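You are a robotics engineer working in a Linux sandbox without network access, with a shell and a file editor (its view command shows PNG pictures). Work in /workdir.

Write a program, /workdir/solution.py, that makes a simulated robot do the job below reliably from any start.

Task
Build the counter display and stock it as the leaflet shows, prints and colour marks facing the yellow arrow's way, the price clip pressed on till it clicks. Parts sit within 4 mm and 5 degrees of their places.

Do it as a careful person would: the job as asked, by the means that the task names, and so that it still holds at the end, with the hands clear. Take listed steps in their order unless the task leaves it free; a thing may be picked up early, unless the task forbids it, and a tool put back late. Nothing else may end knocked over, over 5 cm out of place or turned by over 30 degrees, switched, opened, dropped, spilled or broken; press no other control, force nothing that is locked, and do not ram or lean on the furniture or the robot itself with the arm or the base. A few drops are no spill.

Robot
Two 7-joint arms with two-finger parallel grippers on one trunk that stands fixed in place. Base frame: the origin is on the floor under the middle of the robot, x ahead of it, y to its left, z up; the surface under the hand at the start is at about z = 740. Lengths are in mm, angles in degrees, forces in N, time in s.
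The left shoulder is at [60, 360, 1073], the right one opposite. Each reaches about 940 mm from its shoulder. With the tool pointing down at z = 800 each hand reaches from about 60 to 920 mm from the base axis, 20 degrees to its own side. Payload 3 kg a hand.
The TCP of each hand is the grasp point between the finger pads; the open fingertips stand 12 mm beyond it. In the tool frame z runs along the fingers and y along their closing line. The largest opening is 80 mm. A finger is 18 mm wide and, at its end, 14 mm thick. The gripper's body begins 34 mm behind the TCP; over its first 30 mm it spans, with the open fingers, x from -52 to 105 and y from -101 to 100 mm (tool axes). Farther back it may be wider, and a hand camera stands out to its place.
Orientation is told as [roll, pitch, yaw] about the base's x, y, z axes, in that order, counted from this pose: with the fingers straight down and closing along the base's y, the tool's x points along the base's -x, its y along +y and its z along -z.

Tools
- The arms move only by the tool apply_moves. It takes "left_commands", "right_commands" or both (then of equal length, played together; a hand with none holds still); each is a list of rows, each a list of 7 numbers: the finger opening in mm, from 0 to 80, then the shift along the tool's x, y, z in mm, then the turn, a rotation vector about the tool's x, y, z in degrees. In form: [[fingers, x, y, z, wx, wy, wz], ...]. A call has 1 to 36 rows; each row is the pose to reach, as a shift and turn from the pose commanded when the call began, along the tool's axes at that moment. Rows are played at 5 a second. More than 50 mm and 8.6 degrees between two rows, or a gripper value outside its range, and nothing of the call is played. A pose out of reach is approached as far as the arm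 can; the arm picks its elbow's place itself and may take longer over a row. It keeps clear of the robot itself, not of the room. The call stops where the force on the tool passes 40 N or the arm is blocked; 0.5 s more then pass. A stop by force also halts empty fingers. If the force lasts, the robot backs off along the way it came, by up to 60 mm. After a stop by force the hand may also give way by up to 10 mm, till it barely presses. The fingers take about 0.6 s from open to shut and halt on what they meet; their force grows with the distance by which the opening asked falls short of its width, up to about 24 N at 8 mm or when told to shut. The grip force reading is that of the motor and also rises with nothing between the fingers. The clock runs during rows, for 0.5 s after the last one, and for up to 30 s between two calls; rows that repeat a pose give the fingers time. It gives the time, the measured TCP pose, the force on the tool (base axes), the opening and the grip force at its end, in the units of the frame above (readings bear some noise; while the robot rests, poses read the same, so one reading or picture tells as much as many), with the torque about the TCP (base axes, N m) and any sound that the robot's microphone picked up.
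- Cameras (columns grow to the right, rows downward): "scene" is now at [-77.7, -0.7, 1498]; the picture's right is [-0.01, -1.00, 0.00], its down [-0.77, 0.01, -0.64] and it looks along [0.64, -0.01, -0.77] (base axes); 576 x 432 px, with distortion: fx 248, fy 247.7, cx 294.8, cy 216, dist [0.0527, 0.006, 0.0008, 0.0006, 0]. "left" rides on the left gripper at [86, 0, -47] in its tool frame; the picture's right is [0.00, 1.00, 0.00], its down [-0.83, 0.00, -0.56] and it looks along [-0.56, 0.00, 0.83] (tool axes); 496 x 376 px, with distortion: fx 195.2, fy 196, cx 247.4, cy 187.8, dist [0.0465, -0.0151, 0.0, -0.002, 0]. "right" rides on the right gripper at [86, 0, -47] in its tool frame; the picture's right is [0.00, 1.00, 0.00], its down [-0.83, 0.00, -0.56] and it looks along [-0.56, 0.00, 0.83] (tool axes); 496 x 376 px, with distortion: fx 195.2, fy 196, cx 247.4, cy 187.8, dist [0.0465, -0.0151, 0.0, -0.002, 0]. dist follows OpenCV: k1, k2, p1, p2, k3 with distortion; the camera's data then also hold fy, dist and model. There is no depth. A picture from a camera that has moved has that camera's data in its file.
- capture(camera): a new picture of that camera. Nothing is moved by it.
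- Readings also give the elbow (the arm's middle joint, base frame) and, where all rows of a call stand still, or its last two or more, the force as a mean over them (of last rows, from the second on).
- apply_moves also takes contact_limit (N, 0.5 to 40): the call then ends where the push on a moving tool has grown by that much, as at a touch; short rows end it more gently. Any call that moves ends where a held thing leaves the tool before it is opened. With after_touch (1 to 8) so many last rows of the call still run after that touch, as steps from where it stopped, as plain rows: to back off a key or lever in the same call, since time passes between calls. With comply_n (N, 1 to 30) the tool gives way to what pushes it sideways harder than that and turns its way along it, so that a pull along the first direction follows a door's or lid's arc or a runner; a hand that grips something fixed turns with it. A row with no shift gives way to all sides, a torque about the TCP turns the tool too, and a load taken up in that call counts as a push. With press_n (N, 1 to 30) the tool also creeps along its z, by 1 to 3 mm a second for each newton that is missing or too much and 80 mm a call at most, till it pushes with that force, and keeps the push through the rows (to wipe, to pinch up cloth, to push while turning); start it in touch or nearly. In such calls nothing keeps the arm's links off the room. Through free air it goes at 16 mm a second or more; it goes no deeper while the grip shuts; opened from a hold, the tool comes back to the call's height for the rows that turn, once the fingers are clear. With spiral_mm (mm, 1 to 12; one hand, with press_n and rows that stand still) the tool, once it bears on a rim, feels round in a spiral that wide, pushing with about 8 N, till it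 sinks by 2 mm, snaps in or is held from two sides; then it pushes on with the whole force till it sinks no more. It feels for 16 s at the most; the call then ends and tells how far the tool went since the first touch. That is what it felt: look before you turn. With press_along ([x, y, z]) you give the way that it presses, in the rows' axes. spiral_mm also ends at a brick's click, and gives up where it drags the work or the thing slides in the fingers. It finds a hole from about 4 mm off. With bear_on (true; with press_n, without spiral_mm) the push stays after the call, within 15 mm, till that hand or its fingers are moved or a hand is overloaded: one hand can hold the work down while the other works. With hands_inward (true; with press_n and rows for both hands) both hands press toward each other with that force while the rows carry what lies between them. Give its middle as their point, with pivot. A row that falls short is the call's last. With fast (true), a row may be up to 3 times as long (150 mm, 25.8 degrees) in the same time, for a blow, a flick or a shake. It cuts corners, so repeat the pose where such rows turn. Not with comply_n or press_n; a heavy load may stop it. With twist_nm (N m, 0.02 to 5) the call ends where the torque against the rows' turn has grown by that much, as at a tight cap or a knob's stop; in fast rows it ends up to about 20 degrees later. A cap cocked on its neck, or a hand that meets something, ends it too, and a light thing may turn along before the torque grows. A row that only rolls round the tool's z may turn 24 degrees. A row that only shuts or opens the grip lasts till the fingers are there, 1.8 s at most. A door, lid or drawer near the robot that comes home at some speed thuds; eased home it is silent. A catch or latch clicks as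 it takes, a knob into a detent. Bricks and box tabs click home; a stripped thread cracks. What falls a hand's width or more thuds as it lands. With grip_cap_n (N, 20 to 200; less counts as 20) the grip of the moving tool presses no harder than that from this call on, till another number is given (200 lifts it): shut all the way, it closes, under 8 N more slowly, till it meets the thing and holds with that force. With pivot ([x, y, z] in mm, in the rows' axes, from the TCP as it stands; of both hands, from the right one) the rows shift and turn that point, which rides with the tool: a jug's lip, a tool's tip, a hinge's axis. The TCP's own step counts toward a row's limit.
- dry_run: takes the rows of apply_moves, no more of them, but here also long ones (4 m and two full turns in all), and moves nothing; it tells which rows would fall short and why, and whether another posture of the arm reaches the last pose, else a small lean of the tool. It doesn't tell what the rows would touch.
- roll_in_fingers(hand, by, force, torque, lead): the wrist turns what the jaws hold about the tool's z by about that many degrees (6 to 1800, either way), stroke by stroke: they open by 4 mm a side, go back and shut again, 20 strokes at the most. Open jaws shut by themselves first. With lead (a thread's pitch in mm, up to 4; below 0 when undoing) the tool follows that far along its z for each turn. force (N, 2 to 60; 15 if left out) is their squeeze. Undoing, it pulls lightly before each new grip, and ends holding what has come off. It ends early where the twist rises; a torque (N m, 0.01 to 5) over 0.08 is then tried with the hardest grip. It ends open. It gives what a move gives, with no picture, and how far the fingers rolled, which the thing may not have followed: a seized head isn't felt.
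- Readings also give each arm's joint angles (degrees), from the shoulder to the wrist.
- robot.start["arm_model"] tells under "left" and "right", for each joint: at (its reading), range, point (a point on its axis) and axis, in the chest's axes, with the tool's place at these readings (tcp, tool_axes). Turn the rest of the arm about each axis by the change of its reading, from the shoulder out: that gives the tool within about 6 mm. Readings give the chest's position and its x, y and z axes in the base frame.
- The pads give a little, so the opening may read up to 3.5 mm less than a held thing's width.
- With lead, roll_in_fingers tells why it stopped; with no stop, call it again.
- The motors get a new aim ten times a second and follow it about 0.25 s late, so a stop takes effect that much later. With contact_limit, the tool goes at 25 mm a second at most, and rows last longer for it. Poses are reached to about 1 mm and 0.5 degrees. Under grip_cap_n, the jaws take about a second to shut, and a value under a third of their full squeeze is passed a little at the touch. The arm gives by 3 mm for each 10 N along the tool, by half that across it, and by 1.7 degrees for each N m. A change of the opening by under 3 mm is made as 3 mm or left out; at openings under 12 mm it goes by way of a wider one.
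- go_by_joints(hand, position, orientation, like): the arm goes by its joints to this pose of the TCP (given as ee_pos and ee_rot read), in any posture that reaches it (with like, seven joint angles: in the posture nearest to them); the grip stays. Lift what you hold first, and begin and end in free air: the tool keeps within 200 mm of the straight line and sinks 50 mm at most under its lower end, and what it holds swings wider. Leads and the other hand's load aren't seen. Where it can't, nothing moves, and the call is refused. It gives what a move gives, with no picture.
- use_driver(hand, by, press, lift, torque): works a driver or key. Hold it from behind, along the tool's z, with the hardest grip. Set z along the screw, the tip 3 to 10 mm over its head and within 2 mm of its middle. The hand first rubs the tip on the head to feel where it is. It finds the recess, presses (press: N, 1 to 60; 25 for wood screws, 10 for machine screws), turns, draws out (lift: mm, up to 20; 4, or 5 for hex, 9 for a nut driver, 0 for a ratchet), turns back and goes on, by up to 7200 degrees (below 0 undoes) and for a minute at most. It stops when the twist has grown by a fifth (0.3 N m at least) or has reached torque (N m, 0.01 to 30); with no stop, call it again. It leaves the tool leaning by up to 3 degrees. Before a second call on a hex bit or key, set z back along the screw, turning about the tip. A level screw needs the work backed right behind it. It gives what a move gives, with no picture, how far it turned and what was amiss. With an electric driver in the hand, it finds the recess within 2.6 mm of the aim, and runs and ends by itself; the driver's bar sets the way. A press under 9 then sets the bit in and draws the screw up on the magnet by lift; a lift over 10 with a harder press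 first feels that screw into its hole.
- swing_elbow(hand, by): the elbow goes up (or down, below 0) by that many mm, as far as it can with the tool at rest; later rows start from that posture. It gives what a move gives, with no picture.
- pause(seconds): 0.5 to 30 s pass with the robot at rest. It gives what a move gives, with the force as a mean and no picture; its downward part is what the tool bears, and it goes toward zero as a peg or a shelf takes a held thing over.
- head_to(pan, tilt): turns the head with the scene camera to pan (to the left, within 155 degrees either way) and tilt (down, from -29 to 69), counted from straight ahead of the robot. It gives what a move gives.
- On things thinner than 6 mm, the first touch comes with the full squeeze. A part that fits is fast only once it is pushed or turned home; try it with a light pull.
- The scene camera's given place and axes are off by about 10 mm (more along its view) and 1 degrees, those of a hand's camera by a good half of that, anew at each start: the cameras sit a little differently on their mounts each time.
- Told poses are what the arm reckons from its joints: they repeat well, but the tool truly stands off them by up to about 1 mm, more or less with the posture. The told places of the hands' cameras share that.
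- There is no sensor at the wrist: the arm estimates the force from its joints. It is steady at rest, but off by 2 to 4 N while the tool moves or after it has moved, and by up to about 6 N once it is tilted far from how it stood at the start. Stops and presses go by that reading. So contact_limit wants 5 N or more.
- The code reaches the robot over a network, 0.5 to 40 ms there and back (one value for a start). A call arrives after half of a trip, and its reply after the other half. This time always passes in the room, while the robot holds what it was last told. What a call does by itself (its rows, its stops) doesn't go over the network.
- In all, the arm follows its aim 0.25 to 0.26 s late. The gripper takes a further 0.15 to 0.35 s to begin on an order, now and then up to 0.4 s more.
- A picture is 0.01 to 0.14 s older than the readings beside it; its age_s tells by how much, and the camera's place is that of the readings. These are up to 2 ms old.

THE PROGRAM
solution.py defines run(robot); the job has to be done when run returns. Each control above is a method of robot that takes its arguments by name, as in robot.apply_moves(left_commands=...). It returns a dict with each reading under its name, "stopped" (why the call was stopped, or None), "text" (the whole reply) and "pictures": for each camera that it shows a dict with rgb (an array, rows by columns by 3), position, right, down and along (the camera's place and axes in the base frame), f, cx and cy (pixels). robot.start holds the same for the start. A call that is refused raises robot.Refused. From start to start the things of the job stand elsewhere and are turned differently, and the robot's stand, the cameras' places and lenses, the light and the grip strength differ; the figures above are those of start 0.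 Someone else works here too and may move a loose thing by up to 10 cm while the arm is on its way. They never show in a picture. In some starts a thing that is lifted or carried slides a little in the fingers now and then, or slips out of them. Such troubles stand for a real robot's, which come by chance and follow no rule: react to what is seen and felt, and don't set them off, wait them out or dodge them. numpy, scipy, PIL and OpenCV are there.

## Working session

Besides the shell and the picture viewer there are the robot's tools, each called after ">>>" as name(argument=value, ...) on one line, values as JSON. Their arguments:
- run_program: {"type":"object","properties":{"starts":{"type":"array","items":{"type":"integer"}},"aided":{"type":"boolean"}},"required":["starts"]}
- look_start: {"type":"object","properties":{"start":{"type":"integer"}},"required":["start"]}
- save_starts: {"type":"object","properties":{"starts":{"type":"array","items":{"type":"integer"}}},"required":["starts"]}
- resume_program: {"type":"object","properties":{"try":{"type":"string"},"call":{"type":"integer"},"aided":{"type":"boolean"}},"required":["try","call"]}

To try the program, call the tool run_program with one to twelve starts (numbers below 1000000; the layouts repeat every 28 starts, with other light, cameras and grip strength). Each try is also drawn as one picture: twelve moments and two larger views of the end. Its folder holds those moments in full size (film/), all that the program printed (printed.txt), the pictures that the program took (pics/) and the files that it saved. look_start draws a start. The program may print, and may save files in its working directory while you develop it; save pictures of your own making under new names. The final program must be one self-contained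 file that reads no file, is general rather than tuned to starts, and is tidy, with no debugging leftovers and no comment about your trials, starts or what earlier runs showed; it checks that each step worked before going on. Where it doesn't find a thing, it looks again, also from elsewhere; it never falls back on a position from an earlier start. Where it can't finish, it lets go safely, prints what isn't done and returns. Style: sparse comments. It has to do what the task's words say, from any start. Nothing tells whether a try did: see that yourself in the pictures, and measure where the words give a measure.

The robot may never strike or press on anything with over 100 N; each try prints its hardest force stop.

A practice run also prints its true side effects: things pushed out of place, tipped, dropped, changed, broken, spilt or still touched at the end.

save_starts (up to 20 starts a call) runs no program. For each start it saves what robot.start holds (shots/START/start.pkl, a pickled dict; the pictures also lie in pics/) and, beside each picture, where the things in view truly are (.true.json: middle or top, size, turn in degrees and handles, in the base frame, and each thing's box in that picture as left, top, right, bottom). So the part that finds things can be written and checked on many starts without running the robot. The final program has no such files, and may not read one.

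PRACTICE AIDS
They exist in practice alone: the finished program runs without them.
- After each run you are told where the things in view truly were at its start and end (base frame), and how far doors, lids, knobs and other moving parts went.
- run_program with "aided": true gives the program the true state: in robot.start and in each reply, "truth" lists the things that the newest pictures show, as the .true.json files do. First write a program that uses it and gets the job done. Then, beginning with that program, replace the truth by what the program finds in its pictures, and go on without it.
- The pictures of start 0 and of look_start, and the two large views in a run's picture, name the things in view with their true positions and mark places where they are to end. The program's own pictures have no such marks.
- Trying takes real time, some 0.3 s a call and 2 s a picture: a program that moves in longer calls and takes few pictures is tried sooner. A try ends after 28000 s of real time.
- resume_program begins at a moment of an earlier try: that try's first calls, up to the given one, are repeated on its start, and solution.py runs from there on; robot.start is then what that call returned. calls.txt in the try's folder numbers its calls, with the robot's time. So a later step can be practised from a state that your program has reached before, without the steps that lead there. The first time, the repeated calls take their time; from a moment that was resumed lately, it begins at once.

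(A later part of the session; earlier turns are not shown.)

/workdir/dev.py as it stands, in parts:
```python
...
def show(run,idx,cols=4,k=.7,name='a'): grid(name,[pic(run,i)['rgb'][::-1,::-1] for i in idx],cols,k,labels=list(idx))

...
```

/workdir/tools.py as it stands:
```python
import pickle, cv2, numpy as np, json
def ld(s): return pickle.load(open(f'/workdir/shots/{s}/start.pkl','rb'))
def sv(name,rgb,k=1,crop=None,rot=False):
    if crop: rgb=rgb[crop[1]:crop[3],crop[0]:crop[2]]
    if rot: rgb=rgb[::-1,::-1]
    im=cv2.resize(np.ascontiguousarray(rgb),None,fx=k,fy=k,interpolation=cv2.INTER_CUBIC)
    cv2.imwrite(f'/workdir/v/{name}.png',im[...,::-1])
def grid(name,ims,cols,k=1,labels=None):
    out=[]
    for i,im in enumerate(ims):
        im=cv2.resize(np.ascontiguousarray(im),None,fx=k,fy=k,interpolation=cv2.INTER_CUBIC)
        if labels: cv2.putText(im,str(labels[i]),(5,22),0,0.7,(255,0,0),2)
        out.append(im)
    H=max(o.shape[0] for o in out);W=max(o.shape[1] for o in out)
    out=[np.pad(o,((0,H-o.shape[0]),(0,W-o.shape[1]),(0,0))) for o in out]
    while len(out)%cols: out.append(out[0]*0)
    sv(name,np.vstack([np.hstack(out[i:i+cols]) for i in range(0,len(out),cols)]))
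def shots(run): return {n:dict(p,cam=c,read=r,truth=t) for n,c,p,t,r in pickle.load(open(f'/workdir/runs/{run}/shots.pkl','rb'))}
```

```bash
cd /workdir; cat src/g_survey.py src/h_plan.py
```

```text
# ---------------------------------------------------------------- knowing where things are

RACKED = {'brace': frame(0, -35), 'header': frame(), 'near wing': frame(0, 35, 0, -90), 'far wing': frame(0, 70, 0, -90),
          'topper': frame(-80, -90, 36)}
IN_RACK = {'brace': (2, 0.5, 0, 1, 0, 0.3), 'header': (2, 0.5, 0, 1, 0, 0.3), 'near wing': (0.5, 2, 0, 0, 1, 0.3),
           'far wing': (0.5, 2, 0, 0, 1, 0.3), 'topper': (2, 0.7, 0.4, 1.5, 1.5, 1), 'clip': (3, 0.5, 0.4, 1.5, 0, 0.4)}
ON_FIN = frame(55, -90, 29.5)
HOLES = [(x, -70) for x in (-99, -33, 33, 99)] + [(x, -128) for x in (-112, -56, 0, 56, 112)]
ANYWHERE = (np.array([520.0, 0.0]), 800.0)
ON_SIDES = [(0, 90), (0, -90), (90, 0), (-90, 0)]
Find = collections.namedtuple('Find', 'merit share support pose')


class Part(Thing):
    """A thing with its telling materials, the ways it can lie and the turns that leave its outline alike."""

    def __init__(self, name, shape, keys=(), rests=((0, 0),), twins=()):
        super().__init__(name, shape, None)
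        self.keys, self.rests = keys, lying(shape, *rests)
        self.host = self.play = None
        self.usual = shape
        middle = frame(*shape.middle)
        self.twins = [frame()] + [middle @ turn @ inv(middle) for turn in twins]

    def freedom(self, scale=1.0):
        """How it may have moved: within its play where something holds it, else along the top it stands on."""
        return Free([self], np.multiply(self.play, scale)) if self.host else on_table([self], 2 * scale, 1.5 * scale)


def all_parts():
    half, flip = frame(yaw=180), frame(pitch=180)
    quarters = [frame(yaw=yaw) for yaw in (90, 180, 270)]
    flat = ON_SIDES[:2]
    parts = [Part('base', base_shape(), ['yellow'], twins=quarters), Part('rack', rack_shape()), Part('tray', tray_shape()),
             Part('leaflet', leaflet_shape()), Part('brace', brace_shape(), ['wood'], flat, [flip]),
             Part('header', header_shape(), ['card'], flat, [half, flip, half @ flip]),
             Part('near wing', wing_shape(), ['teal'], ON_SIDES[2:]), Part('far wing', wing_shape(), ['teal'], ON_SIDES[2:]),
             Part('topper', topper_shape(), ['red'], flat, [frame(pitch=pitch) for pitch in (90, 180, 270)]),
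             Part('clip', clip_shape(), ['clip', 'price'], flat, [flip])]
    for kind in STEPS:
        parts.append(Part(f'{kind} tier', tier_shape(kind), ['white'], twins=[half]))
        turns = {'cream': [half], 'serum': [], 'lip balm': quarters}[kind]
        twins = turns + [flip] + [flip @ turn for turn in turns]
        rests = [(0, 0)] + ON_SIDES[:1 if kind == 'serum' else 4]
        parts += [Part(f'{colour} {kind}', goods_shape(kind, colour), [colour], rests, twins) for colour in POCKETS]
    return {part.name: part for part in parts}


def grid_of(pose, xs, ys, zs):
    return apply(pose, list(itertools.product(xs, ys, zs)))


class Survey(Cell):
    """Finds the things and keeps track of them."""

    def __init__(self, robot):
        super().__init__(robot)
        self.part = all_parts()
        self.base, self.rack, self.tray, self.clip = (self.part[name] for name in ('base', 'rack', 'tray', 'clip'))
        self.tiers = [self.part[f'{kind} tier'] for kind in ('cream', 'lip balm', 'serum')]

    def put(self, thing, pose, host=None, play=None):
        thing.pose, thing.host, thing.play = pose, host, play
        if thing not in self.things:
            self.things.append(thing)

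    def forget(self, *things):
        self.things = [t for t in self.things if t not in things]

    def with_contents(self, thing):
        return [thing] + [t for t in self.things if t.host is thing]

    def freedoms(self, things, scale=1.0):
        """Each thing may move in its own way, and with what holds it."""
        hosts = {t.host or t for t in things}
        return ([on_table(self.with_contents(host), 2 * scale, scale) for host in self.things if host in hosts]
                + [thing.freedom(scale) for thing in things if thing.host])

    def floor(self, places):
        """The height of the table, or of a plate on it, at some places."""
        heights = np.full(len(places), TABLE)
        for thing in (self.rack, self.tray, self.base):
            if thing in self.things:
                local = apply(inv(thing.pose), np.c_[places, heights])[:, :2]
                over = (abs(local - thing.shape.centres[0, :2]) < thing.shape.halves[0, :2] + 7).all(1)
                heights[over] = TABLE + 2 * thing.shape.halves[0, 2]
        return heights

    def rate(self, thing, pose, evidence, rough=True):
        """Fits a thing from a guess, and tells how well the pictures bear it out."""
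        trial = thing.at(pose)
        views = [e.view for e in evidence if e.view.inside(e.view.project(trial.middle), -40)] or [evidence[0].view]
        near = [t for t in self.things if t is not thing
                and np.linalg.norm(t.middle - trial.middle) < t.shape.radius + thing.shape.radius + 120]
        if rough:
            fit(views, [trial], [on_table([trial], 6, 7)], near, (8, 3), 200)
        support, count = fit(views, [trial], [on_table([trial], 1, 1)], near, (2.5,), 0)[trial]
        gained, area = sum(e.gain(trial) for e in evidence)
        return Find(max(gained + 14 * (support - 0.2) * count, 0) * support, gained / (area + 20), support, trial.pose)

    def turnings(self, thing, pose, evidence):
        """How well each way round fits a thing in this place, the best first."""
        poses = [pose @ twin for twin in thing.twins]
        poses = [p for p in poses if any(abs(p[2, :3] - rest[2, :3]).max() < 0.1 for rest in thing.rests)] or [pose]
        return sorted((self.rate(thing, p, evidence, False) for p in poses), key=lambda find: -find.merit)

    def search(self, thing, evidence, where=ANYWHERE, guesses=(), floor=None):
        """The likeliest pose of a thing."""
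        poses = [*guesses, *candidates(evidence, thing.shape, thing.keys, thing.rests, floor or self.floor, *where, 5)]
        finds = sorted((self.rate(thing, pose, evidence) for pose in poses), key=lambda find: -find.merit)
        finds = [turned for find in finds[:2] for turned in self.turnings(thing, find.pose, evidence)]
        log('  search',thing.name,sorted([(int(f.merit),round(float(f.support),2)) for f in finds])[::-1][:4])
        return max(finds, key=lambda find: find.merit, default=Find(0, 0, 0, None))

    def find(self, thing, evidence, where=ANYWHERE, guesses=()):
        found = self.search(thing, evidence, where, guesses)
        if found.support < 0.3 or found.support + found.share < 0.55:
            return False
        log('  found',thing.name,'%.0f %.2f %.2f'%found[:3],pstr(found.pose))
        self.put(thing, found.pose)
        for e in evidence:
            e.gain(thing, keep=True)
        return True

    def tell_apart(self, tiers, views):
        """Tiers differ only by their pockets: gives each of their places to the kind that fits it best."""
        places = [tier.pose for tier in tiers]
        self.forget(*tiers)
        best = {}
        for i, place in enumerate(places):
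            evidence = self.evidence(views, place[:3, 3], 2)
            best.update({(tier, i): self.turnings(tier, place, evidence)[0] for tier in tiers})
            log('  kinds',[int(best[t,i].merit) for t in tiers])
        order = max(itertools.permutations(range(len(tiers))),
                    key=lambda order: sum(best[pair].merit for pair in zip(tiers, order)))
        for pair in zip(tiers, order):
            self.put(pair[0], best[pair].pose)

    def find_furniture(self, views):
        """The base, the racks and the leaflet, roughly."""
        stocked = joined((self.rack.shape, frame()), *((self.part[name].shape, pose) for name, pose in RACKED.items()))
        filled = joined((self.tray.shape, frame()), *((tier.shape, frame(0, 66 * i)) for i, tier in enumerate(self.tiers)))
        for thing, whole, contents in (
                (self.tray, Part('', filled, ['wood']), {tier: frame(0, 66 * i) for i, tier in enumerate(self.tiers)}),
                (self.base, self.base, {}),
                (self.rack, Part('', stocked, ['wood']), {self.part[name]: pose for name, pose in RACKED.items()})):
            best = max((self.search(whole, [Evidence(view, self.things)], floor=lambda xy: np.full(len(xy), TABLE))
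                        for view in views), key=lambda find: find.merit)
            if best.support < 0.2:
                raise Trouble(f'the {thing.name} is not to be seen')
            self.put(thing, best.pose)
            for part, pose in contents.items():
                self.put(part, thing.pose @ pose, *((thing, IN_RACK[part.name]) if thing is self.rack else ()))
        self.find_leaflet(views)

    def find_leaflet(self, views):
        """Its foot is a long line that faces the robot, with paper behind it and none before it or past its ends."""
        leaflet = self.part['leaflet']
        along = np.linspace(-200, 200, 13)
        paper = [(x, y, 5 + 1.684 * y) for x in along for y in (5, 40)]
        bare = [(x, -12, 0) for x in along] + [(x, y, 5 + 1.684 * y) for x in (-228, 228) for y in (5, 20, 40)]
        weights = np.r_[np.full(len(paper), 1 / len(paper)), np.full(len(bare), -1 / len(bare))]
        places = np.mgrid[500:1100:8, -700:700:16, TABLE:TABLE + 1].reshape(3, -1).T
        found = []
        for view in views:
            evidence = Evidence(view, self.things)
            pale = agreement(evidence.seen, logarithm(0.8 * PALETTE[MATERIAL['paper']])) * (evidence.known < 0.4)
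            pale = np.where(evidence.depth > 0, pale, 0.3)
            for yaw in range(-129, -50, 3):
                pixels = view.project(places[:, None] + apply(frame(yaw=yaw), paper + bare))
                scores = np.where(view.inside(pixels), pale[evidence.cells(pixels)], 0.3) @ weights
                found.append((scores.max(), view, frame(*places[scores.argmax()], yaw)))
        _, view, pose = max(found, key=lambda f: f[0])
        self.put(leaflet, pose)
        r=fit([view], [leaflet], [on_table([leaflet], 8, 2, pose[:3, 3])], self.things)
        log('leaflet %.2f %.2f'%(_,r[leaflet][0]),pstr(leaflet.pose))

    def mount_roughly(self, arm, views):
        """Finds how a hand's camera sits on its mount, from views of the base at different turns of the wrist."""
        base, start = self.base, self.base.pose
        for view in views:
            fit([view], [base], [Free([view], [7, 7, 9, 0.7, 0.7, 0.7])], self.things, (18, 7, 3), 1500)

        def misses(values):
            about = start @ frame(values[6], values[7], 0, values[8]) @ inv(start)
            errors = [untwist(inv(view.told @ twist(values[:6])) @ about @ view.pose) for view in views]
            return np.r_[(np.array(errors) * [1, 1, 1, 4, 4, 4]).ravel(), values * [0.1, 0.1, 0.1, 1.5, 1.5, 1.5, 0.1, 0.1, 0.2]]

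        values = least_squares(misses, np.zeros(9), loss='soft_l1').x
        log('mount',arm.name,values,abs(misses(values)).max().round(1))
        base.pose = start @ frame(values[6], values[7], 0, values[8])
        arm.mount = twist(values[:6])
        for view in views:
            view.pose = view.told @ arm.mount

    def mount_finely(self, views):
        """Fits both cameras' mounts and the larger things together."""
        things = [t for t in self.things if t.name != 'leaflet']
        for thing in (self.rack, self.tray):
            group = self.with_contents(thing)
            fit(views, group, [on_table(group, 7, 1.5)], self.things, (12, 4))
        mounts = [Free([v for v in views if v.camera == arm.name], [2, 2, 2, 0.5, 0.5, 0.5]) for arm in self.arms]
        wobbles = [Free([view], [0.25, 0.25, 0.25, 0.04, 0.04, 0.04]) for view in views]
        r=fit(views, things, mounts + wobbles + self.freedoms(things), self.things, (4, 3, 2.5), 0)
        for arm, free in zip(self.arms, mounts):
            arm.mount = arm.mount @ twist(free.value)
            log('mount',arm.name,untwist(arm.mount),free.value)
        log(' '.join('%s %.2f'%(t.name,r[t][0]) for t in things),pstr(self.base.pose))

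    def find_parts(self, views):
        """The tiers, the clip and the goods."""
        guesses = [tier.pose for tier in self.tiers]
        self.forget(*self.tiers)
        evidence = self.evidence(views, self.tray.middle)
        found = [tier for tier in self.tiers if self.find(tier, evidence, guesses=guesses)]
        self.mount_finely(views)
        self.tell_apart(found, views)
        on_fin = self.rack.pose @ ON_FIN
        self.find(self.clip, self.evidence(views, on_fin[:3, 3]), (self.rack.middle, 350), [on_fin])
        if self.clip in self.things and self.clip.pose[2, 2] > 0.9:
            self.put(self.clip, self.clip.pose, self.rack, IN_RACK['clip'])
        evidence = self.evidence(views, apply(self.tray.pose, [70, -100, 40]))
        goods = [self.part[f'{colour} {kind}'] for kind in ('cream', 'serum', 'lip balm') for colour in POCKETS]
        for thing in goods * 2:
            if thing not in self.things:
                holes = [thing.at(self.tray.pose @ frame(x, y)) for x, y in HOLES]
                hole = max(holes, key=lambda trial: sum(e.gain(trial)[0] for e in evidence))
                self.find(thing, evidence, guesses=[hole.pose])

    def evidence(self, views, place, count=3):
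        """What the views that best show a place have to tell."""
        def remoteness(view):
            pixel = view.project(place)
            return np.linalg.norm(view.pose[:3, 3] - place) + np.linalg.norm(pixel - view.centre)

        return [Evidence(view, self.things) for view in sorted(views, key=remoteness)[:count]]

    def survey(self):
        for arm in self.arms:
            self.move(arm, at_height(arm.aim, max(arm.aim[2, 3], 1125)))
        views = []
        for arm in self.arms:
            self.travel(arm, tool(455, 230 * arm.side, 1120, 0, 14))
            views.append(self.picture(arm))
        self.overviews = views[:]
        self.find_furniture(views)
        self.put(Part('goods', Shape([box(-150, 330, -260, 170, 0, 95, 'white')])), self.tray.pose)
        unknown = self.things[-1]
        for arm in self.arms:
            ahead = heading(self.base.middle - arm.shoulder)
            near = [self.look(arm, grid_of(self.base.pose, (-110, 0, 110), (-100, 0, 100), [38]), 230,
                              azimuth=ahead + turn * arm.side, dip=dip) for turn, dip in ((60, 62), (-30, 75), (-120, 62))]
            views += near
            if arm is self.left:
                cards = np.vstack([grid_of(self.rack.pose, (-120, 0, 120), [y], [z])
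                                   for y, z in ((-170, 0), (-125, 1), (-60, 1), (-35, 56), (0, 100))])
                views += [self.look(arm, cards, 230, azimuth=heading(self.rack.pose[:, 0]) + turn, dip=dip)
                          for turn, dip in ((60, 55), (0, 75))]
            else:
                for xs, ys, azimuth, dip in (((-120, 120), (0, 132), 0, 75), ((-120, 250), (-200, 0), 0, 70),
                                             ((0, 250), (-200, 100), 80, 60)):
                    views.append(self.look(arm, grid_of(self.tray.pose, xs, ys, [100]), 220, azimuth=azimuth, dip=dip))
            self.forget(unknown)
            self.mount_roughly(arm, near)
            self.put(unknown, unknown.pose)
        self.forget(unknown)
        for view in views:
            view.pose = view.told @ (self.left if view.camera == 'left' else self.right).mount
        self.find_parts(views)


# ---------------------------------------------------------------- choosing how to hold things

Grasp = collections.namedtuple('Grasp', 'pose width opening cost')
Plan = collections.namedtuple('Plan', 'cost arm grasp pick place')
LEANS = (0, 15, -15, 30, -30, 45, -45)


def from_above(places, yaws, width, opening, leans=LEANS, cost=0.0):
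    return [Grasp(tool(x, y, z, yaw, lean), width, opening, cost + extra + (lean / 32) ** 2)
            for x, y, z, extra in places for yaw in yaws for lean in leans]


@functools.cache
def grasps_of(name):
    """Ways to hold a part, in its own frame."""
    if name.endswith('wing'):
        return from_above([(0, 63.5, 187, 0), (0, 63.5, 195, 1)], (90, -90), 4, 15)
    if name in ('header', 'brace'):
        top = 100 if name == 'header' else 56
        return from_above([(x, 0, top - z, (x / 50) ** 2 + 2 / z) for x in (0, -20, 20, -40, 40, -60, 55) for z in (8, 2)],
                          (0, 180), 4, 22)
    if name == 'topper':
        return from_above([(0, -3.9, 19, 0)], (0, 180), 3, 22)
    if name == 'clip':
        return from_above([(x, 0, -2, abs(x) / 6) for x in (0, -12, 12, -24, 24)], (0, 180), 10.6, 26)
    if name.endswith('tier'):
        across = from_above([(x, 0, 23.5, (x / 35) ** 2) for x in (0, -20, 20, -40, 40)], (0, 180), 46, 52, LEANS[:5])
        web = from_above([(x, 0, 24, 0) for x in (-33, 33)], (90, -90), 28, 38, (0, 8, -8), 20)
        return across + (web if name.startswith('cream') else [])
    width, depth, height = SIZES[name.split(' ', 1)[1]]
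    sides = [(90, width), (-90, width), (0, depth), (180, depth)] if 'serum' not in name else [(0, 17.8)]
    ways = [(lean, deep, 0) for lean in (0, 9, -9, 18, -18, 30, -30) for deep in (11, 5)]
    ways += [(lean, 11, back) for lean in (40, -40, 50, -50) for back in (0, 6)]
    return [Grasp(tool(0, 0, height - deep, yaw, lean) @ frame(0, 0, -back), size, size + 14,
                  (lean / 32) ** 2 + back / 6 + (11 - deep) / 4) for yaw, size in sides for lean, deep, back in ways]


def lying_grasps(face_up):
    """Ways to hold the price clip by its width: by its whole face, or by the lip on its back."""
    side, width = (frame(0, -9.3, -12, roll=90), 24) if face_up else (frame(0, 10.8, -7.5, roll=-90), 15)
    return [Grasp(side @ tool(x, 0, 0, yaw, lean), width, width + 8, (lean / 25) ** 2 + (46 - abs(x)) / 15)
            for x in (-46, 46, -36, 36) for yaw in (0, 180) for lean in LEANS[:5]]


def spins_of(thing):
    return [frame(yaw=yaw) for yaw in range(0, 360, 30)] if thing.name.endswith('serum') else [frame()]


class Planner(Survey):
    """Chooses hands and grasps that are free and in reach at both ends of a move."""

    def access(self, arm, pose, opening, obstacles, level=True):
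        """The cost of coming straight down to a hand pose; infinite if that can't be done."""
        if pose[2, 2] > -0.55 or (level and abs(pose[2, 1]) > 0.2):
            return np.inf
        gap = self.clearance(arm, [pose], obstacles, opening)
        if gap < 1.2:
            return np.inf
        strain = max(arm.posture(pose)[1], arm.posture(raised(pose, 55))[1])
        if strain > 4 or self.clearance(arm, [pose, raised(pose, 55)], obstacles, opening, enough=1.2) < 1.2:
            return np.inf
        return strain + 3 / gap + max(0, -pose[1, 3] * arm.side - 50) / 150

    def options(self, thing, pose, pairs, without=()):
        """For each (arm, grasp) that can hold the thing in this pose: the cost, and the pose with its best spin."""
        obstacles = self.obstacles(thing, *without)
        out = {}
        for number, (arm, grasp) in pairs.items():
            cost, best = min(((self.access(arm, pose @ spin @ grasp.pose, grasp.opening, obstacles), pose @ spin)
                              for spin in spins_of(thing)), key=lambda option: option[0])
            if cost < np.inf:
                out[number] = cost, best
        return out

    def pairs(self, thing, grasps=None):
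        own = Thing('', thing.shape, frame())
        grasps = [g for g in grasps or grasps_of(thing.name)
                  if gap_between(blocks_of([Thing('', palm_shape(), g.pose)]), blocks_of([own])) > 2]
        return dict(enumerate(itertools.product(self.arms, grasps)))

    def plans(self, thing, goal, grasps=None, start=None):
        """Ways to take a thing straight to a goal, the best first."""
        pairs = self.pairs(thing, grasps)
        picks = self.options(thing, thing.pose if start is None else start, pairs)
        places = self.options(thing, goal, {n: pairs[n] for n in picks})
        return sorted((Plan(picks[n][0] + places[n][0] + pairs[n][1].cost, *pairs[n], picks[n][1], places[n][1])
                       for n in places), key=lambda plan: plan.cost)

    def feasible(self, thing, plan, hover=30):
        """Whether there is a free way for the whole of a plan, and the arm can follow it from where it is."""
        arm, grasp = plan.arm, plan.grasp
        pick, place = plan.pick @ grasp.pose, plan.place @ grasp.pose
        there = next(self.routes(arm, arm.aim, raised(pick, 50), self.obstacles(), grasp.opening), None)
        onward = self.routes(arm, raised(pick, 10), raised(place, hover), self.obstacles(thing), grasp.width,
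                             (thing, inv(grasp.pose)))
        return there and any(self.in_reach(arm, [*there, pick, *way, place]) for way in itertools.islice(onward, 2))

    def choose(self, thing, plans, hover=30):
        """The first plan that works out; a twisted arm is straightened for it."""
        for plan in plans[:8]:
            self.park(self.other(plan.arm))
            if self.twisted(plan.arm):
                self.park(plan.arm)
            if self.feasible(thing, plan, hover):
                log('  plan',thing.name,plan.arm.name,'%.1f'%plan.cost,pstr(plan.grasp.pose@DOWN),'of',len(plans))
                return plan
        return None

    def bare(self, place, radius=55):
        """Whether the first pictures showed nothing but table top around a place."""
        points = np.c_[np.vstack([circle(*place, radius, 12), circle(*place, radius / 2, 6)]), np.full(18, TABLE)]
        for view in self.overviews:
            pixels = view.project(points)
            fits = agreement(logarithm(view.sample(pixels[None])[0]), logarithm(PALETTE[MATERIAL['table']]))
            if view.inside(pixels).all() and np.percentile(fits, 15) > 0.45:
                return True
        return False

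    def free_spots(self, thing):
        """Places on the table with room for a hand around them, the nearest first."""
        obstacles = blocks_of([t for t in self.things if t is not thing])
        room = Shape([box(-1, 1, -1, 1, 0, 130, 'hand')])
        places = [np.array(p, float) for p in itertools.product(range(330, 760, 40), range(-640, 640, 40))]
        places.sort(key=lambda p: np.linalg.norm(p - thing.middle[:2]) + 0.7 * np.linalg.norm(p - self.base.middle[:2]))
        need = max(thing.shape.radius + 25, 70)
        for place in places:
            if gap_between(blocks_of([Thing('', room, frame(*place, TABLE))]), obstacles, 200) > need and self.bare(place):
                yield frame(*place, TABLE)

    def by_way_of(self, thing, goal, stops):
        """Plans that set a thing down upright at one of the stops, from where another grasp can take it to its goal."""
        pairs = self.pairs(thing)
        picks, places = self.options(thing, thing.pose, pairs), self.options(thing, goal, pairs)
        plans = []
        for count, stop in enumerate(stops):
            if not picks or (len(plans) > 6 and count > 16) or count > 120:
                break
            best = sorted(picks, key=lambda n: picks[n][0] + pairs[n][1].cost)[:10]
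            firsts = self.options(thing, stop, {n: pairs[n] for n in best})
            best = sorted(places, key=lambda n: places[n][0] + pairs[n][1].cost)[:14]
            seconds = self.options(thing, stop, {n: pairs[n] for n in best}) if firsts else {}
            onward = min((seconds[n][0] + places[n][0] + pairs[n][1].cost for n in seconds), default=None)
            if seconds:
                plans += [Plan(picks[n][0] + firsts[n][0] + pairs[n][1].cost + onward, *pairs[n], picks[n][1], firsts[n][1])
                          for n in firsts]
        return sorted(plans, key=lambda plan: plan.cost)
```

```bash
cd /workdir; cat src/i_hands.py src/j_job.py devrun.py dev.py lg.sh
```

```text
# ---------------------------------------------------------------- picking up and putting in

Seat = collections.namedtuple('Seat', 'goal depth hosts play watched', defaults=(True,))


class Moved(Trouble):
    """A thing is not where it was last seen."""


class Handler(Planner):
    """Picks things up and sets them down, looking before and after."""

    def nearby(self, thing, views):
        """What holds a thing or stands close to it, as far as these views show it."""
        return [t for t in self.things if t is not thing and t.name != 'leaflet'
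                and np.linalg.norm(t.middle - thing.middle) < t.shape.radius + thing.shape.radius + 30
                and any(view.inside(view.project(t.corners)).mean() > 0.3 for view in views)]

    def recheck(self, thing, views):
        """Brings a thing's pose up to date; it has to be about where it was."""
        before = thing.pose
        evidence = [Evidence(view, [t for t in self.things if t is not thing]) for view in views]
        things = [thing] + [t for t in self.nearby(thing, views) if thing.host in (t, t.host) and thing.host]
        support, count = fit(views, things, self.freedoms(things), self.things, (6, 3))[thing]
        gained, area = sum(e.gain(thing) for e in evidence)
        log('  recheck',thing.name,'%.2f %d share %.2f'%(support,count,gained/(area+20)),untwist(inv(before)@thing.pose))
        if support < 0.25 or apart(before, thing.pose)[0] > 9:
            raise Moved(f'the {thing.name} is not where it was')

    def lower(self, arm, pose, slow, limit):
        """Goes down to a pose, gently within some spans of height above it. Gives the height left."""
        heights, height = [], arm.aim[2, 3] - pose[2, 3]
        while height > 0:
            gentle = any(low < height < high + 3 for low, high in slow)
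            height = max(0, height - (1.2 if gentle else 4.5))
            heights.append(height)
        self.check(arm, self.move(arm, *(raised(pose, h) for h in heights), rest=0, bearing=True, contact_limit=limit))
        return arm.pose[2, 3] - pose[2, 3]

    def check(self, arm, stopped):
        if arm.held and arm.opening < max(1.2, arm.width - 6):
            raise Moved(f'the {arm.held.name} has left the fingers')
        return stopped

    def grip(self, thing, arm, grasp, pick):
        spin = inv(thing.pose) @ pick
        self.make_room(arm, [pick @ grasp.pose, raised(pick @ grasp.pose, 50)])
        self.fingers(arm, grasp.opening)
        self.travel(arm, raised(pick @ grasp.pose, 50), rest=2)
        self.recheck(thing, [self.picture(arm)])
        thing.pose = thing.pose @ spin
        pose = thing.pose @ grasp.pose
        self.move(arm, raised(pose, 27), rest=0)
        if self.lower(arm, pose, [(10, 24)], 8) > 2.5:
            self.move(arm, raised(pose, 50))
            raise Moved(f'the fingers met something on their way to the {thing.name}')
        self.close_on(thing, arm, grasp)

    def close_on(self, thing, arm, grasp):
        self.fingers(arm, 0)
        if abs(arm.opening - grasp.width + 0.5) > min(3.5, grasp.width / 2):
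            self.fingers(arm, grasp.opening)
            self.move(arm, raised(arm.aim, 50))
            raise Moved(f'the fingers did not close on the {thing.name}')
        # The jaws centre and square what they hold.
        slip = untwist(inv(arm.pose) @ thing.pose @ grasp.pose) * [1, 0, 1, 0, 1, 0]
        arm.held, arm.grip, arm.width = thing, twist(slip) @ inv(grasp.pose), grasp.width
        thing.host = None
        if thing in self.tiers and grasp.width > 40:
            thing.shape = tier_shape(thing.name[:-5], round(min(1, (arm.opening + 1.3) / grasp.width), 2))
        arm.settle(arm.pose)

    def let_go(self, arm, opening):
        arm.held.shape, arm.held = arm.held.usual, None
        self.fingers(arm, opening)
        self.move(arm, raised(arm.aim, 22), step=12, rest=0, contact_limit=12)
        self.move(arm, raised(arm.aim, 28), rest=2)

    def watch(self, arm, thing, final):
        """Brings the other hand's camera to where it sees the foot of a thing from the side."""
        low, high = thing.shape.low, thing.shape.high
        points = grid_of(thing.pose, *np.c_[low, (low + high) / 2, high][:2], [low[2], low[2] + 20])
        keep_off = [arm.hand(final, 80), arm.hand(raised(final, 70), 80), thing.at(final @ arm.grip)]
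        try:
            return [self.look(self.other(arm), points, 180 + 0.25 * thing.shape.radius, azimuth=heading(arm.pose[:, 1]),
                              dip=36, either=True, extra=self.body(arm), keep_off=keep_off)]
        except Trouble:
            log('  no watcher')
            return []

    def fit_held(self, arm, views):
        """Fits the held thing from several guesses of how it has slid. Gives its support."""
        thing = arm.held
        others = [t for t in self.things if t is not thing]
        near = [(0, 0, 0), (3, 0, 0), (-3, 0, 0), (0, 3, 0), (0, -3, 0), (0, 0, 4), (0, 0, -4)]
        finds = []
        for slides in (near, itertools.product((0, 6, -6), (0, 5, 10), (0, 8, -8, 18, -18))):
            for x, z, turn in slides:
                trial = thing.at(arm.pose @ twist([x, 0, z, 0, turn, 0]) @ arm.grip)
                free = Free([trial], [2, 0.4, 2, 0.6, 2.5, 0.6], arm.pose)
                support, _ = fit(views, [trial], [free], others, (10, 4, 2.5), 100)[trial]
                finds.append((support - 0.003 * np.hypot(*apart(thing.pose, trial.pose)), trial.pose))
            support, pose = max(finds, key=lambda find: find[0])
            if support > 0.45:
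                break
        if support > 0.25:
            thing.pose = pose
        return support

    def sight(self, arm, hosts, views):
        """Finds how a thing lies in the fingers and how its hosts stand. Gives its support and how far it has slid."""
        thing, before = arm.held, arm.held.pose
        hosts = [t for t in hosts if t in self.things]
        wobbles = [Free([view], [1, 1, 1, 0.15, 0.15, 0.15]) for view in views if view.camera != arm.name]
        if hosts:
            fit(views, hosts, [*self.freedoms(hosts), *wobbles], self.things, (9, 4))
        self.fit_held(arm, views)
        held = Free([thing], [1.5, 0.4, 1.5, 0.6, 1.5, 0.6], arm.pose)
        supports = fit(views, [thing, *hosts], [held, *self.freedoms(hosts), *wobbles], self.things, (3, 2.5), 0)
        arm.grip = inv(arm.pose) @ thing.pose
        log('  sight',thing.name,untwist(inv(arm.pose)@thing.pose@inv(before)@arm.pose),' '.join('%s %.2f/%d'%(t.name[:7],*r) for t,r in supports.items()))
        return supports[thing][0], np.linalg.norm(thing.corners - thing.at(before).corners, axis=1).max()

    def press_home(self, arm):
        """Pushes harder and harder till there is a click."""
        self.sounds.clear()
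        for _ in range(8):
            self.move(arm, raised(arm.aim, -2), bearing=True)
            clicked = any('snap' in sound or 'click' in sound for sound in self.sounds)
            if clicked or arm.force[2] > 30:
                return clicked
        return False

    def insert(self, arm, grasp, seat, spin):
        thing = arm.held

        def hand(lift, offset=(0, 0)):
            return raised(seat.goal() @ frame(*offset) @ spin, lift) @ inv(arm.grip)

        self.make_room(arm, [hand(0), hand(seat.depth + 12)])
        self.travel(arm, hand(seat.depth + 12), rest=2)
        for attempt, offset in enumerate(((0, 0), (0, 0), (0, 1.2), (0, -1.2), (1.2, 0), (-1.2, 0))):
            self.check(arm, None)
            views = self.watch(arm, thing, hand(0)) if seat.watched or attempt else []
            self.sight(arm, seat.hosts, views + [self.picture(arm)])
            self.move(arm, hand(seat.depth + 9, offset), rest=0)
            left = self.lower(arm, hand(-2, offset), [(seat.depth - 3, seat.depth + 3), (0, 3)], 8) - 2
            log('  lowered',thing.name,'left %.1f'%left,untwist(inv(seat.goal()@spin)@thing.pose))
            if self.press_home(arm) if thing is self.clip and left < 4 else left < 2.5:
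                self.move(arm, raised(arm.pose, 0.3), rest=0, bearing=True)
                self.put(thing, at_height(thing.pose, seat.goal()[2, 3]), self.base, seat.play)
                self.let_go(arm, grasp.opening)
                return
            self.move(arm, hand(seat.depth + 12), step=20, rest=2)
        raise Trouble(f'the {thing.name} does not go in')

    def set_down(self, arm, grasp, place):
        thing = arm.held
        self.make_room(arm, [place @ inv(arm.grip)])
        self.travel(arm, raised(place, 20) @ inv(arm.grip), rest=2)
        self.check(arm, None)
        self.sight(arm, [], [self.picture(arm)])
        self.move(arm, raised(place, 12) @ inv(arm.grip), rest=0)
        left = self.lower(arm, raised(place, -4) @ inv(arm.grip), [(0, 7)], 6) - 4
        log('  set down',thing.name,'left %.1f'%left)
        self.put(thing, place)
        self.let_go(arm, grasp.opening)

    def lift(self, arm):
        self.check(arm, self.move(arm, raised(arm.aim, 14), step=4, rest=0, contact_limit=20))


# ---------------------------------------------------------------- the job

class Job(Handler):
    def __init__(self, robot):
        super().__init__(robot)
        self.wings = [self.part['near wing'], self.part['far wing']]
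        self.header, self.brace = self.part['header'], self.part['brace']

    def spanning(self, y, entry, rest):
        """The pose of a part that joins the wings: it meets them at one height and comes to rest at another."""
        left, right = sorted((apply(wing.pose, [0, y, entry]) for wing in self.wings),
                             key=lambda point: point @ self.base.pose[:3, 0])
        return frame(*(left + right)[:2] / 2, TABLE + FLOOR + rest, heading(right - left))

    def steps(self):
        """The parts in the leaflet's order, each with its seat."""
        base, wings, card = self.base, self.wings, (1, 0.7, 1, 1.5, 0.4, 0.3)
        yield self.clip, Seat(lambda: base.pose @ frame(0, -108.6, 39), 21, [base], (2, 0.4, 1, 1, 1, 0.3))
        for wing, side in zip(wings, (-1, 1)):
            yield wing, Seat(lambda s=side: base.pose @ frame(s * SIDE, 11.9, FLOOR), 32, [base], (0.6, 0.8, 0.7, 0.3, 1.5, 0.3))
        yield self.brace, Seat(lambda: self.spanning(82.5, 89, 40), 49, [base, *wings], card)
        for kind, (y, z) in STEPS.items():
            yield self.part[f'{kind} tier'], Seat(lambda y=y, z=z: self.spanning(y, z + 26, z), 26, [base, *wings],
                                                  (1.5, 1, 0.7, 0.7, 0.3, 0.4))
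        for kind, (colour, x) in itertools.product(('cream', 'serum', 'lip balm'), POCKETS.items()):
            tier = self.part[f'{kind} tier']
            yield self.part[f'{colour} {kind}'], Seat(lambda t=tier, x=x: t.pose @ frame(x, 0, 6), 20, [base, *self.tiers],
                                                      (0.8, 0.8, 1.5, 2, 2, 2), False)
        yield self.header, Seat(lambda: self.spanning(63.5, 200, 146), 54, [base, *wings], card)
        yield self.part['topper'], Seat(lambda: self.header.pose @ frame(75, 0, 99), 26, [base, self.header],
                                        (1.5, 0.7, 1.5, 2, 2, 1.5))

    def slide_header(self, thing, goal):
        """The header stands in the hand's way in the rack; it can slide along its slot."""
        header, start = self.header, self.header.pose
        home = self.rack.pose @ RACKED['header']
        options = []
        for x in (-100, 100, -80, 80):
            header.pose = home @ frame(x)
            after = self.plans(thing, goal)
            header.pose = start
            for plan in self.plans(header, home @ frame(x)) if after else []:
                way = [pose @ plan.grasp.pose for pose in (plan.pick, plan.place)]
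                if self.clearance(plan.arm, way, self.obstacles(header), plan.grasp.opening) > 2:
                    options.append(plan._replace(cost=plan.cost + after[0].cost))
        plan = self.choose(header, sorted(options, key=lambda plan: plan.cost), 10)
        if not plan:
            return False
        arm = plan.arm
        self.make_room(arm, [plan.place @ plan.grasp.pose])
        self.grip(header, arm, plan.grasp, plan.pick)
        far = apply(inv(self.rack.pose), plan.place[:3, 3])[0] - apply(inv(self.rack.pose), header.pose[:3, 3])[0]
        end = shifted(arm.aim, far * self.rack.pose[:3, 0])
        self.move(arm, raised(arm.aim, 2), raised(end, 2), end, step=12, rest=0, contact_limit=15)
        self.put(header, at_height(header.pose, TABLE + PLATE), self.rack, IN_RACK['header'])
        self.let_go(arm, plan.grasp.opening)
        return True

    def move_aside(self, thing, goal):
        """Sets a thing down where it can be gripped as its goal needs."""
        if thing.host is self.rack:
            return False
        if thing in self.tiers:
            stops = [self.tray.pose @ frame(0, y, 0, yaw) for y in (66, 90, 120) for yaw in (0, 180)]
        else:
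            stops = (spot @ frame(yaw=yaw) for spot in self.free_spots(thing) for yaw in range(0, 360, 45))
        plan = self.choose(thing, self.by_way_of(thing, goal, stops))
        if not plan:
            return False
        self.grip(thing, plan.arm, plan.grasp, plan.pick)
        self.lift(plan.arm)
        self.set_down(plan.arm, plan.grasp, plan.place)
        return True

    def install(self, thing, seat):
        for _ in range(3):
            goal = seat.goal()
            plans = [plan for plan in self.plans(thing, goal) if plan.cost < 15]
            plan = self.choose(thing, plans, seat.depth + 12)
            if plan:
                self.grip(thing, plan.arm, plan.grasp, plan.pick)
                self.lift(plan.arm)
                self.insert(plan.arm, plan.grasp, seat, inv(goal) @ plan.place)
                return
            if not (self.slide_header(thing, goal) if thing in (self.clip, self.brace) else self.move_aside(thing, goal)):
                break
        raise Trouble(f'there is no way to take the {thing.name}')


# ---- dev wrapper
import pickle as _pk, time as _tm
np.set_printoptions(precision=1,suppress=True,linewidth=200)
_LOG=open('log.txt','a')
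def log(*a): print(*a,file=_LOG,flush=True)
def pstr(P):
    r=Rotation.from_matrix(P[:3,:3]).as_euler('xyz',degrees=True)
    return '(%.1f %.1f %.1f | %.1f %.1f %.1f)'%(*P[:3,3],r[2],r[1],r[0])
class Spy:
    def __init__(s,r): s.r=r; s.start=r.start; s.Refused=r.Refused; s.n=0; s.last=r.start; s.np=0
    def fill(s):
        s.start=dict(s.start,pictures={h:s.r.capture(camera=h)['pictures'][h] for h in('left','right')}); return s
    def __getattr__(s,name):
        f=getattr(s.r,name)
        def g(**kw):
            t=_tm.time(); o=f(**kw); s.n+=1
            if name=='capture':
                p=dict(o['pictures'][kw['camera']]); p['rgb']=np.array(p['rgb']); p['cam']=kw['camera']; p['truth']=o.get('truth')
                p['read']={k:v for k,v in s.last.items() if k not in('pictures','text','truth')}
                _pk.dump(p,open('p%03d.pkl'%s.np,'wb')); log('#%d capture %s -> p%03d'%(s.n,kw['camera'],s.np)); s.np+=1
            elif name=='dry_run': log('#%d dry'%s.n,o['text'][:150].replace('\n',' '))
            else:
                s.last=o; h=kw.get('hand') or ('left' if 'left_commands' in kw else 'right')
                snd=[l for l in o['text'].split('\n') if l.startswith('heard')]
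                log('#%d %s %s t%.0f n%d'%(s.n,name[:5],h[0],o['time'],len(kw.get(h+'_commands',[]))),o[h+'_ee_pos'],o[h+'_ee_rot'][::-1],'w',o[h+'_grip_width'],'F',o[h+'_wrist_force'],{k:v for k,v in kw.items() if 'commands' not in k and k not in('position','orientation','like')} or '',(o['stopped'] or '')[:STOPLEN],*snd)
            return o
        return g
STOPLEN=60
import warnings; warnings.filterwarnings('ignore','Gimbal')
import glob, pickle, time, json
from tools import sv, grid, shots, ld
for f in sorted(glob.glob('/workdir/src/[a-y]_*.py')): exec(compile(open(f).read(),f,'exec'))
np.set_printoptions(precision=2,suppress=True,linewidth=170)
def tpose(r,h): return frame(*r[h+'_ee_pos'],*r[h+'_ee_rot'][::-1])@DOWN
def mkview(p,mount=None,read=None,cam=None):
    r=read or p['read']; cam=cam or p['cam']
    hands=[Thing(h,hand_shape(round(r[h+'_grip_width'])),tpose(r,h)) for h in('left','right')]
    return View(p,cam,np.eye(4) if mount is None else mount,hands)
def overlay(v,things,others=(),k=2,crop=None,flip=True):
    e=Edges(v,things,[o for o in others if o not in things],3,2.0)
    im=cv2.resize(np.clip(v.image,0,255).astype('u1'),None,fx=k,fy=k,interpolation=cv2.INTER_CUBIC)
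    m=(e.strength*np.exp(-.5*(e.place/.8)**2)).max(1,initial=0)
    for p,q in zip(e.pixels,m): cv2.circle(im,tuple(int(round(c)) for c in (p+.5)*k-.5),0 if k<3 else 1,(0,255,0) if q>.3 else (255,0,0),-1)
    if crop is not None: im=im[int(crop[1]*k):int(crop[3]*k),int(crop[0]*k):int(crop[2]*k)]
    return im[::-1,::-1] if flip and v.camera!='scene' else im
def render(v,things):
    px=np.mgrid[0:v.size[1],0:v.size[0]].reshape(2,-1).T[:,::-1].astype(float)
    d,o,m,f=cast(v.pose[:3,3],v.rays(px),things+v.hands)
    return shade(m,f).reshape(v.size[1],v.size[0],3).astype('u1'),m.reshape(v.size[::-1]),f[:,2].reshape(v.size[::-1])
def pstr(P):
    r=Rotation.from_matrix(P[:3,:3]).as_euler('xyz',degrees=True)
    return '(%.1f %.1f %.1f | yaw %.2f p %.2f r %.2f)'%(*P[:3,3],r[2],r[1],r[0])
def fitdims(builder,kw,things,views,others,iters=3,prior=1.5):
    """fit builder's keyword dims given poses"""
    kw=dict(kw); names=list(kw)
    for it in range(iters):
        sh=[builder(i,**kw) for i in range(len(things))]
        for t,s in zip(things,sh): t.shape=s
        sets=[Edges(v,things,[o for o in others if o not in things],4,2.5) for v in views]
        J=[]
        alt=[[builder(i,**dict(kw,**{n:kw[n]+ (.002 if abs(kw[n])<1 and kw[n]!=0 else .05)})) for i in range(len(things))] for n in names]
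        for e in sets:
            j=np.zeros((len(e.owner),len(names)))
            for i,t in enumerate(things):
                r=e.owner==i
                for k in range(len(names)):
                    en=alt[k][i].ends[e.edge[r]]; P=en[:,0]+e.share[r,None]*(en[:,1]-en[:,0])
                    j[r,k]=((e.view.project(apply(t.pose,P))-e.pixels[r])*e.normal[r]).sum(1)/.05*prior
            J.append(j)
        st,m,inf=settle(np.vstack(J),np.vstack([e.strength for e in sets]),np.vstack([e.place for e in sets]),np.zeros(len(names)),np.zeros(len(names)),3)
        for n,s in zip(names,st): kw[n]+=s*prior*(.04 if abs(kw[n])<1 and kw[n]!=0 else 1)
    for i,t in enumerate(things): t.shape=builder(i,**kw)
    print(things[0].name,', '.join('%s=%.2f(%.2f)'%(n,kw[n],s) for n,s in zip(names,np.sqrt(np.diag(np.linalg.inv(inf)))*prior)),'match %.2f'%m.mean())
    return kw
def defaults(f):
    import inspect
    return {k:p.default for k,p in inspect.signature(f).parameters.items() if p.default is not inspect._empty}
LOG=[]
def log(*a): LOG.append(' '.join(map(str,a)))
class Fake:
    class Refused(Exception): pass
    def __init__(s,st): s.start=st
    def dry_run(s,**k): return {'text':''}
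def truth(s): return json.load(open(f'/workdir/shots/{s%28}/pics/000_scene.true.json'))['things']
def off(P,mid,T,name):
    c=[t for t in T if t['name']==name]; m=apply(P,mid)
    if not c: return None
    t=min(c,key=lambda t:np.linalg.norm(m-t['centre'])); return np.r_[m-t['centre'],wrap(heading(P[:,0])-t['yaw'])]
def pics(run): return [pickle.load(open(f,'rb')) for f in sorted(glob.glob(f'/workdir/runs/{run}/p[0-9]*.pkl'))]
def pic(run,i): return pickle.load(open(f'/workdir/runs/{run}/p{i:03d}.pkl','rb'))
def show(run,idx,cols=4,k=.7,name='a'): grid(name,[pic(run,i)['rgb'][::-1,::-1] for i in idx],cols,k,labels=list(idx))

def offline(run,tag,last=None):
    run=glob.glob(f'/workdir/runs/{run}*')[0]
    st=pickle.load(open(f'{run}/state_{tag}.pkl','rb')); s0=ld(0)
    start={**s0,**st.get('last',{}),**(last or {})}
    J=Job(Fake(start))
    for n,p,h,pl in st['things']: J.put(J.part[n],p,h and J.part[h],pl)
    for a,s in zip(J.arms,st['arms']): a.mount,a.camera,a.asked,a.aim,a.moves=s
    for a,(n,g,w) in zip(J.arms,st.get('held',[])): a.held,a.grip,a.width=n and J.part[n],g,w
    J.overviews=[]
    for a,(im,p) in zip(J.arms,st['over']):
        v=View(s0['pictures'][a.name],a.name,np.eye(4),[]); v.image,v.pose=im,p; J.overviews.append(v)
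    return J
#!/bin/bash
f=$(ls -d runs/$1*)/log.txt
grep -v -E "^#[0-9]+ (dry every|capture)" $f | awk '/dry.*short/{n++; next} {if(n){print "  (" n " short dry runs)"; n=0}} !/^#/ || /stopped|heard|short|swing|go_by/' | sed -E "s/\{'contact_limit': ([0-9]+)\} stopped in (row [0-9]+).*/cl\1 STOP \2/; s/array//g; s/  +/ /g" | cut -c1-${2:-190}
```

```bash
cd /workdir; cat tools.py ed.py; python -c "
from dev import *
show('020_start12',[5,6,7,8],2,1.3)"
```

```text
import pickle, cv2, numpy as np, json
def ld(s): return pickle.load(open(f'/workdir/shots/{s}/start.pkl','rb'))
def sv(name,rgb,k=1,crop=None,rot=False):
    if crop: rgb=rgb[crop[1]:crop[3],crop[0]:crop[2]]
    if rot: rgb=rgb[::-1,::-1]
    im=cv2.resize(np.ascontiguousarray(rgb),None,fx=k,fy=k,interpolation=cv2.INTER_CUBIC)
    cv2.imwrite(f'/workdir/v/{name}.png',im[...,::-1])
def grid(name,ims,cols,k=1,labels=None):
    out=[]
    for i,im in enumerate(ims):
        im=cv2.resize(np.ascontiguousarray(im),None,fx=k,fy=k,interpolation=cv2.INTER_CUBIC)
        if labels: cv2.putText(im,str(labels[i]),(5,22),0,0.7,(255,0,0),2)
        out.append(im)
    H=max(o.shape[0] for o in out);W=max(o.shape[1] for o in out)
    out=[np.pad(o,((0,H-o.shape[0]),(0,W-o.shape[1]),(0,0))) for o in out]
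    while len(out)%cols: out.append(out[0]*0)
    sv(name,np.vstack([np.hstack(out[i:i+cols]) for i in range(0,len(out),cols)]))
def shots(run): return {n:dict(p,cam=c,read=r,truth=t) for n,c,p,t,r in pickle.load(open(f'/workdir/runs/{run}/shots.pkl','rb'))}
def sub(p,*pairs):
    p='/workdir/'+p
    s=open(p).read()
    for a,b in pairs:
        assert a in s,(p,a); s=s.replace(a,b)
    open(p,'w').write(s)
```

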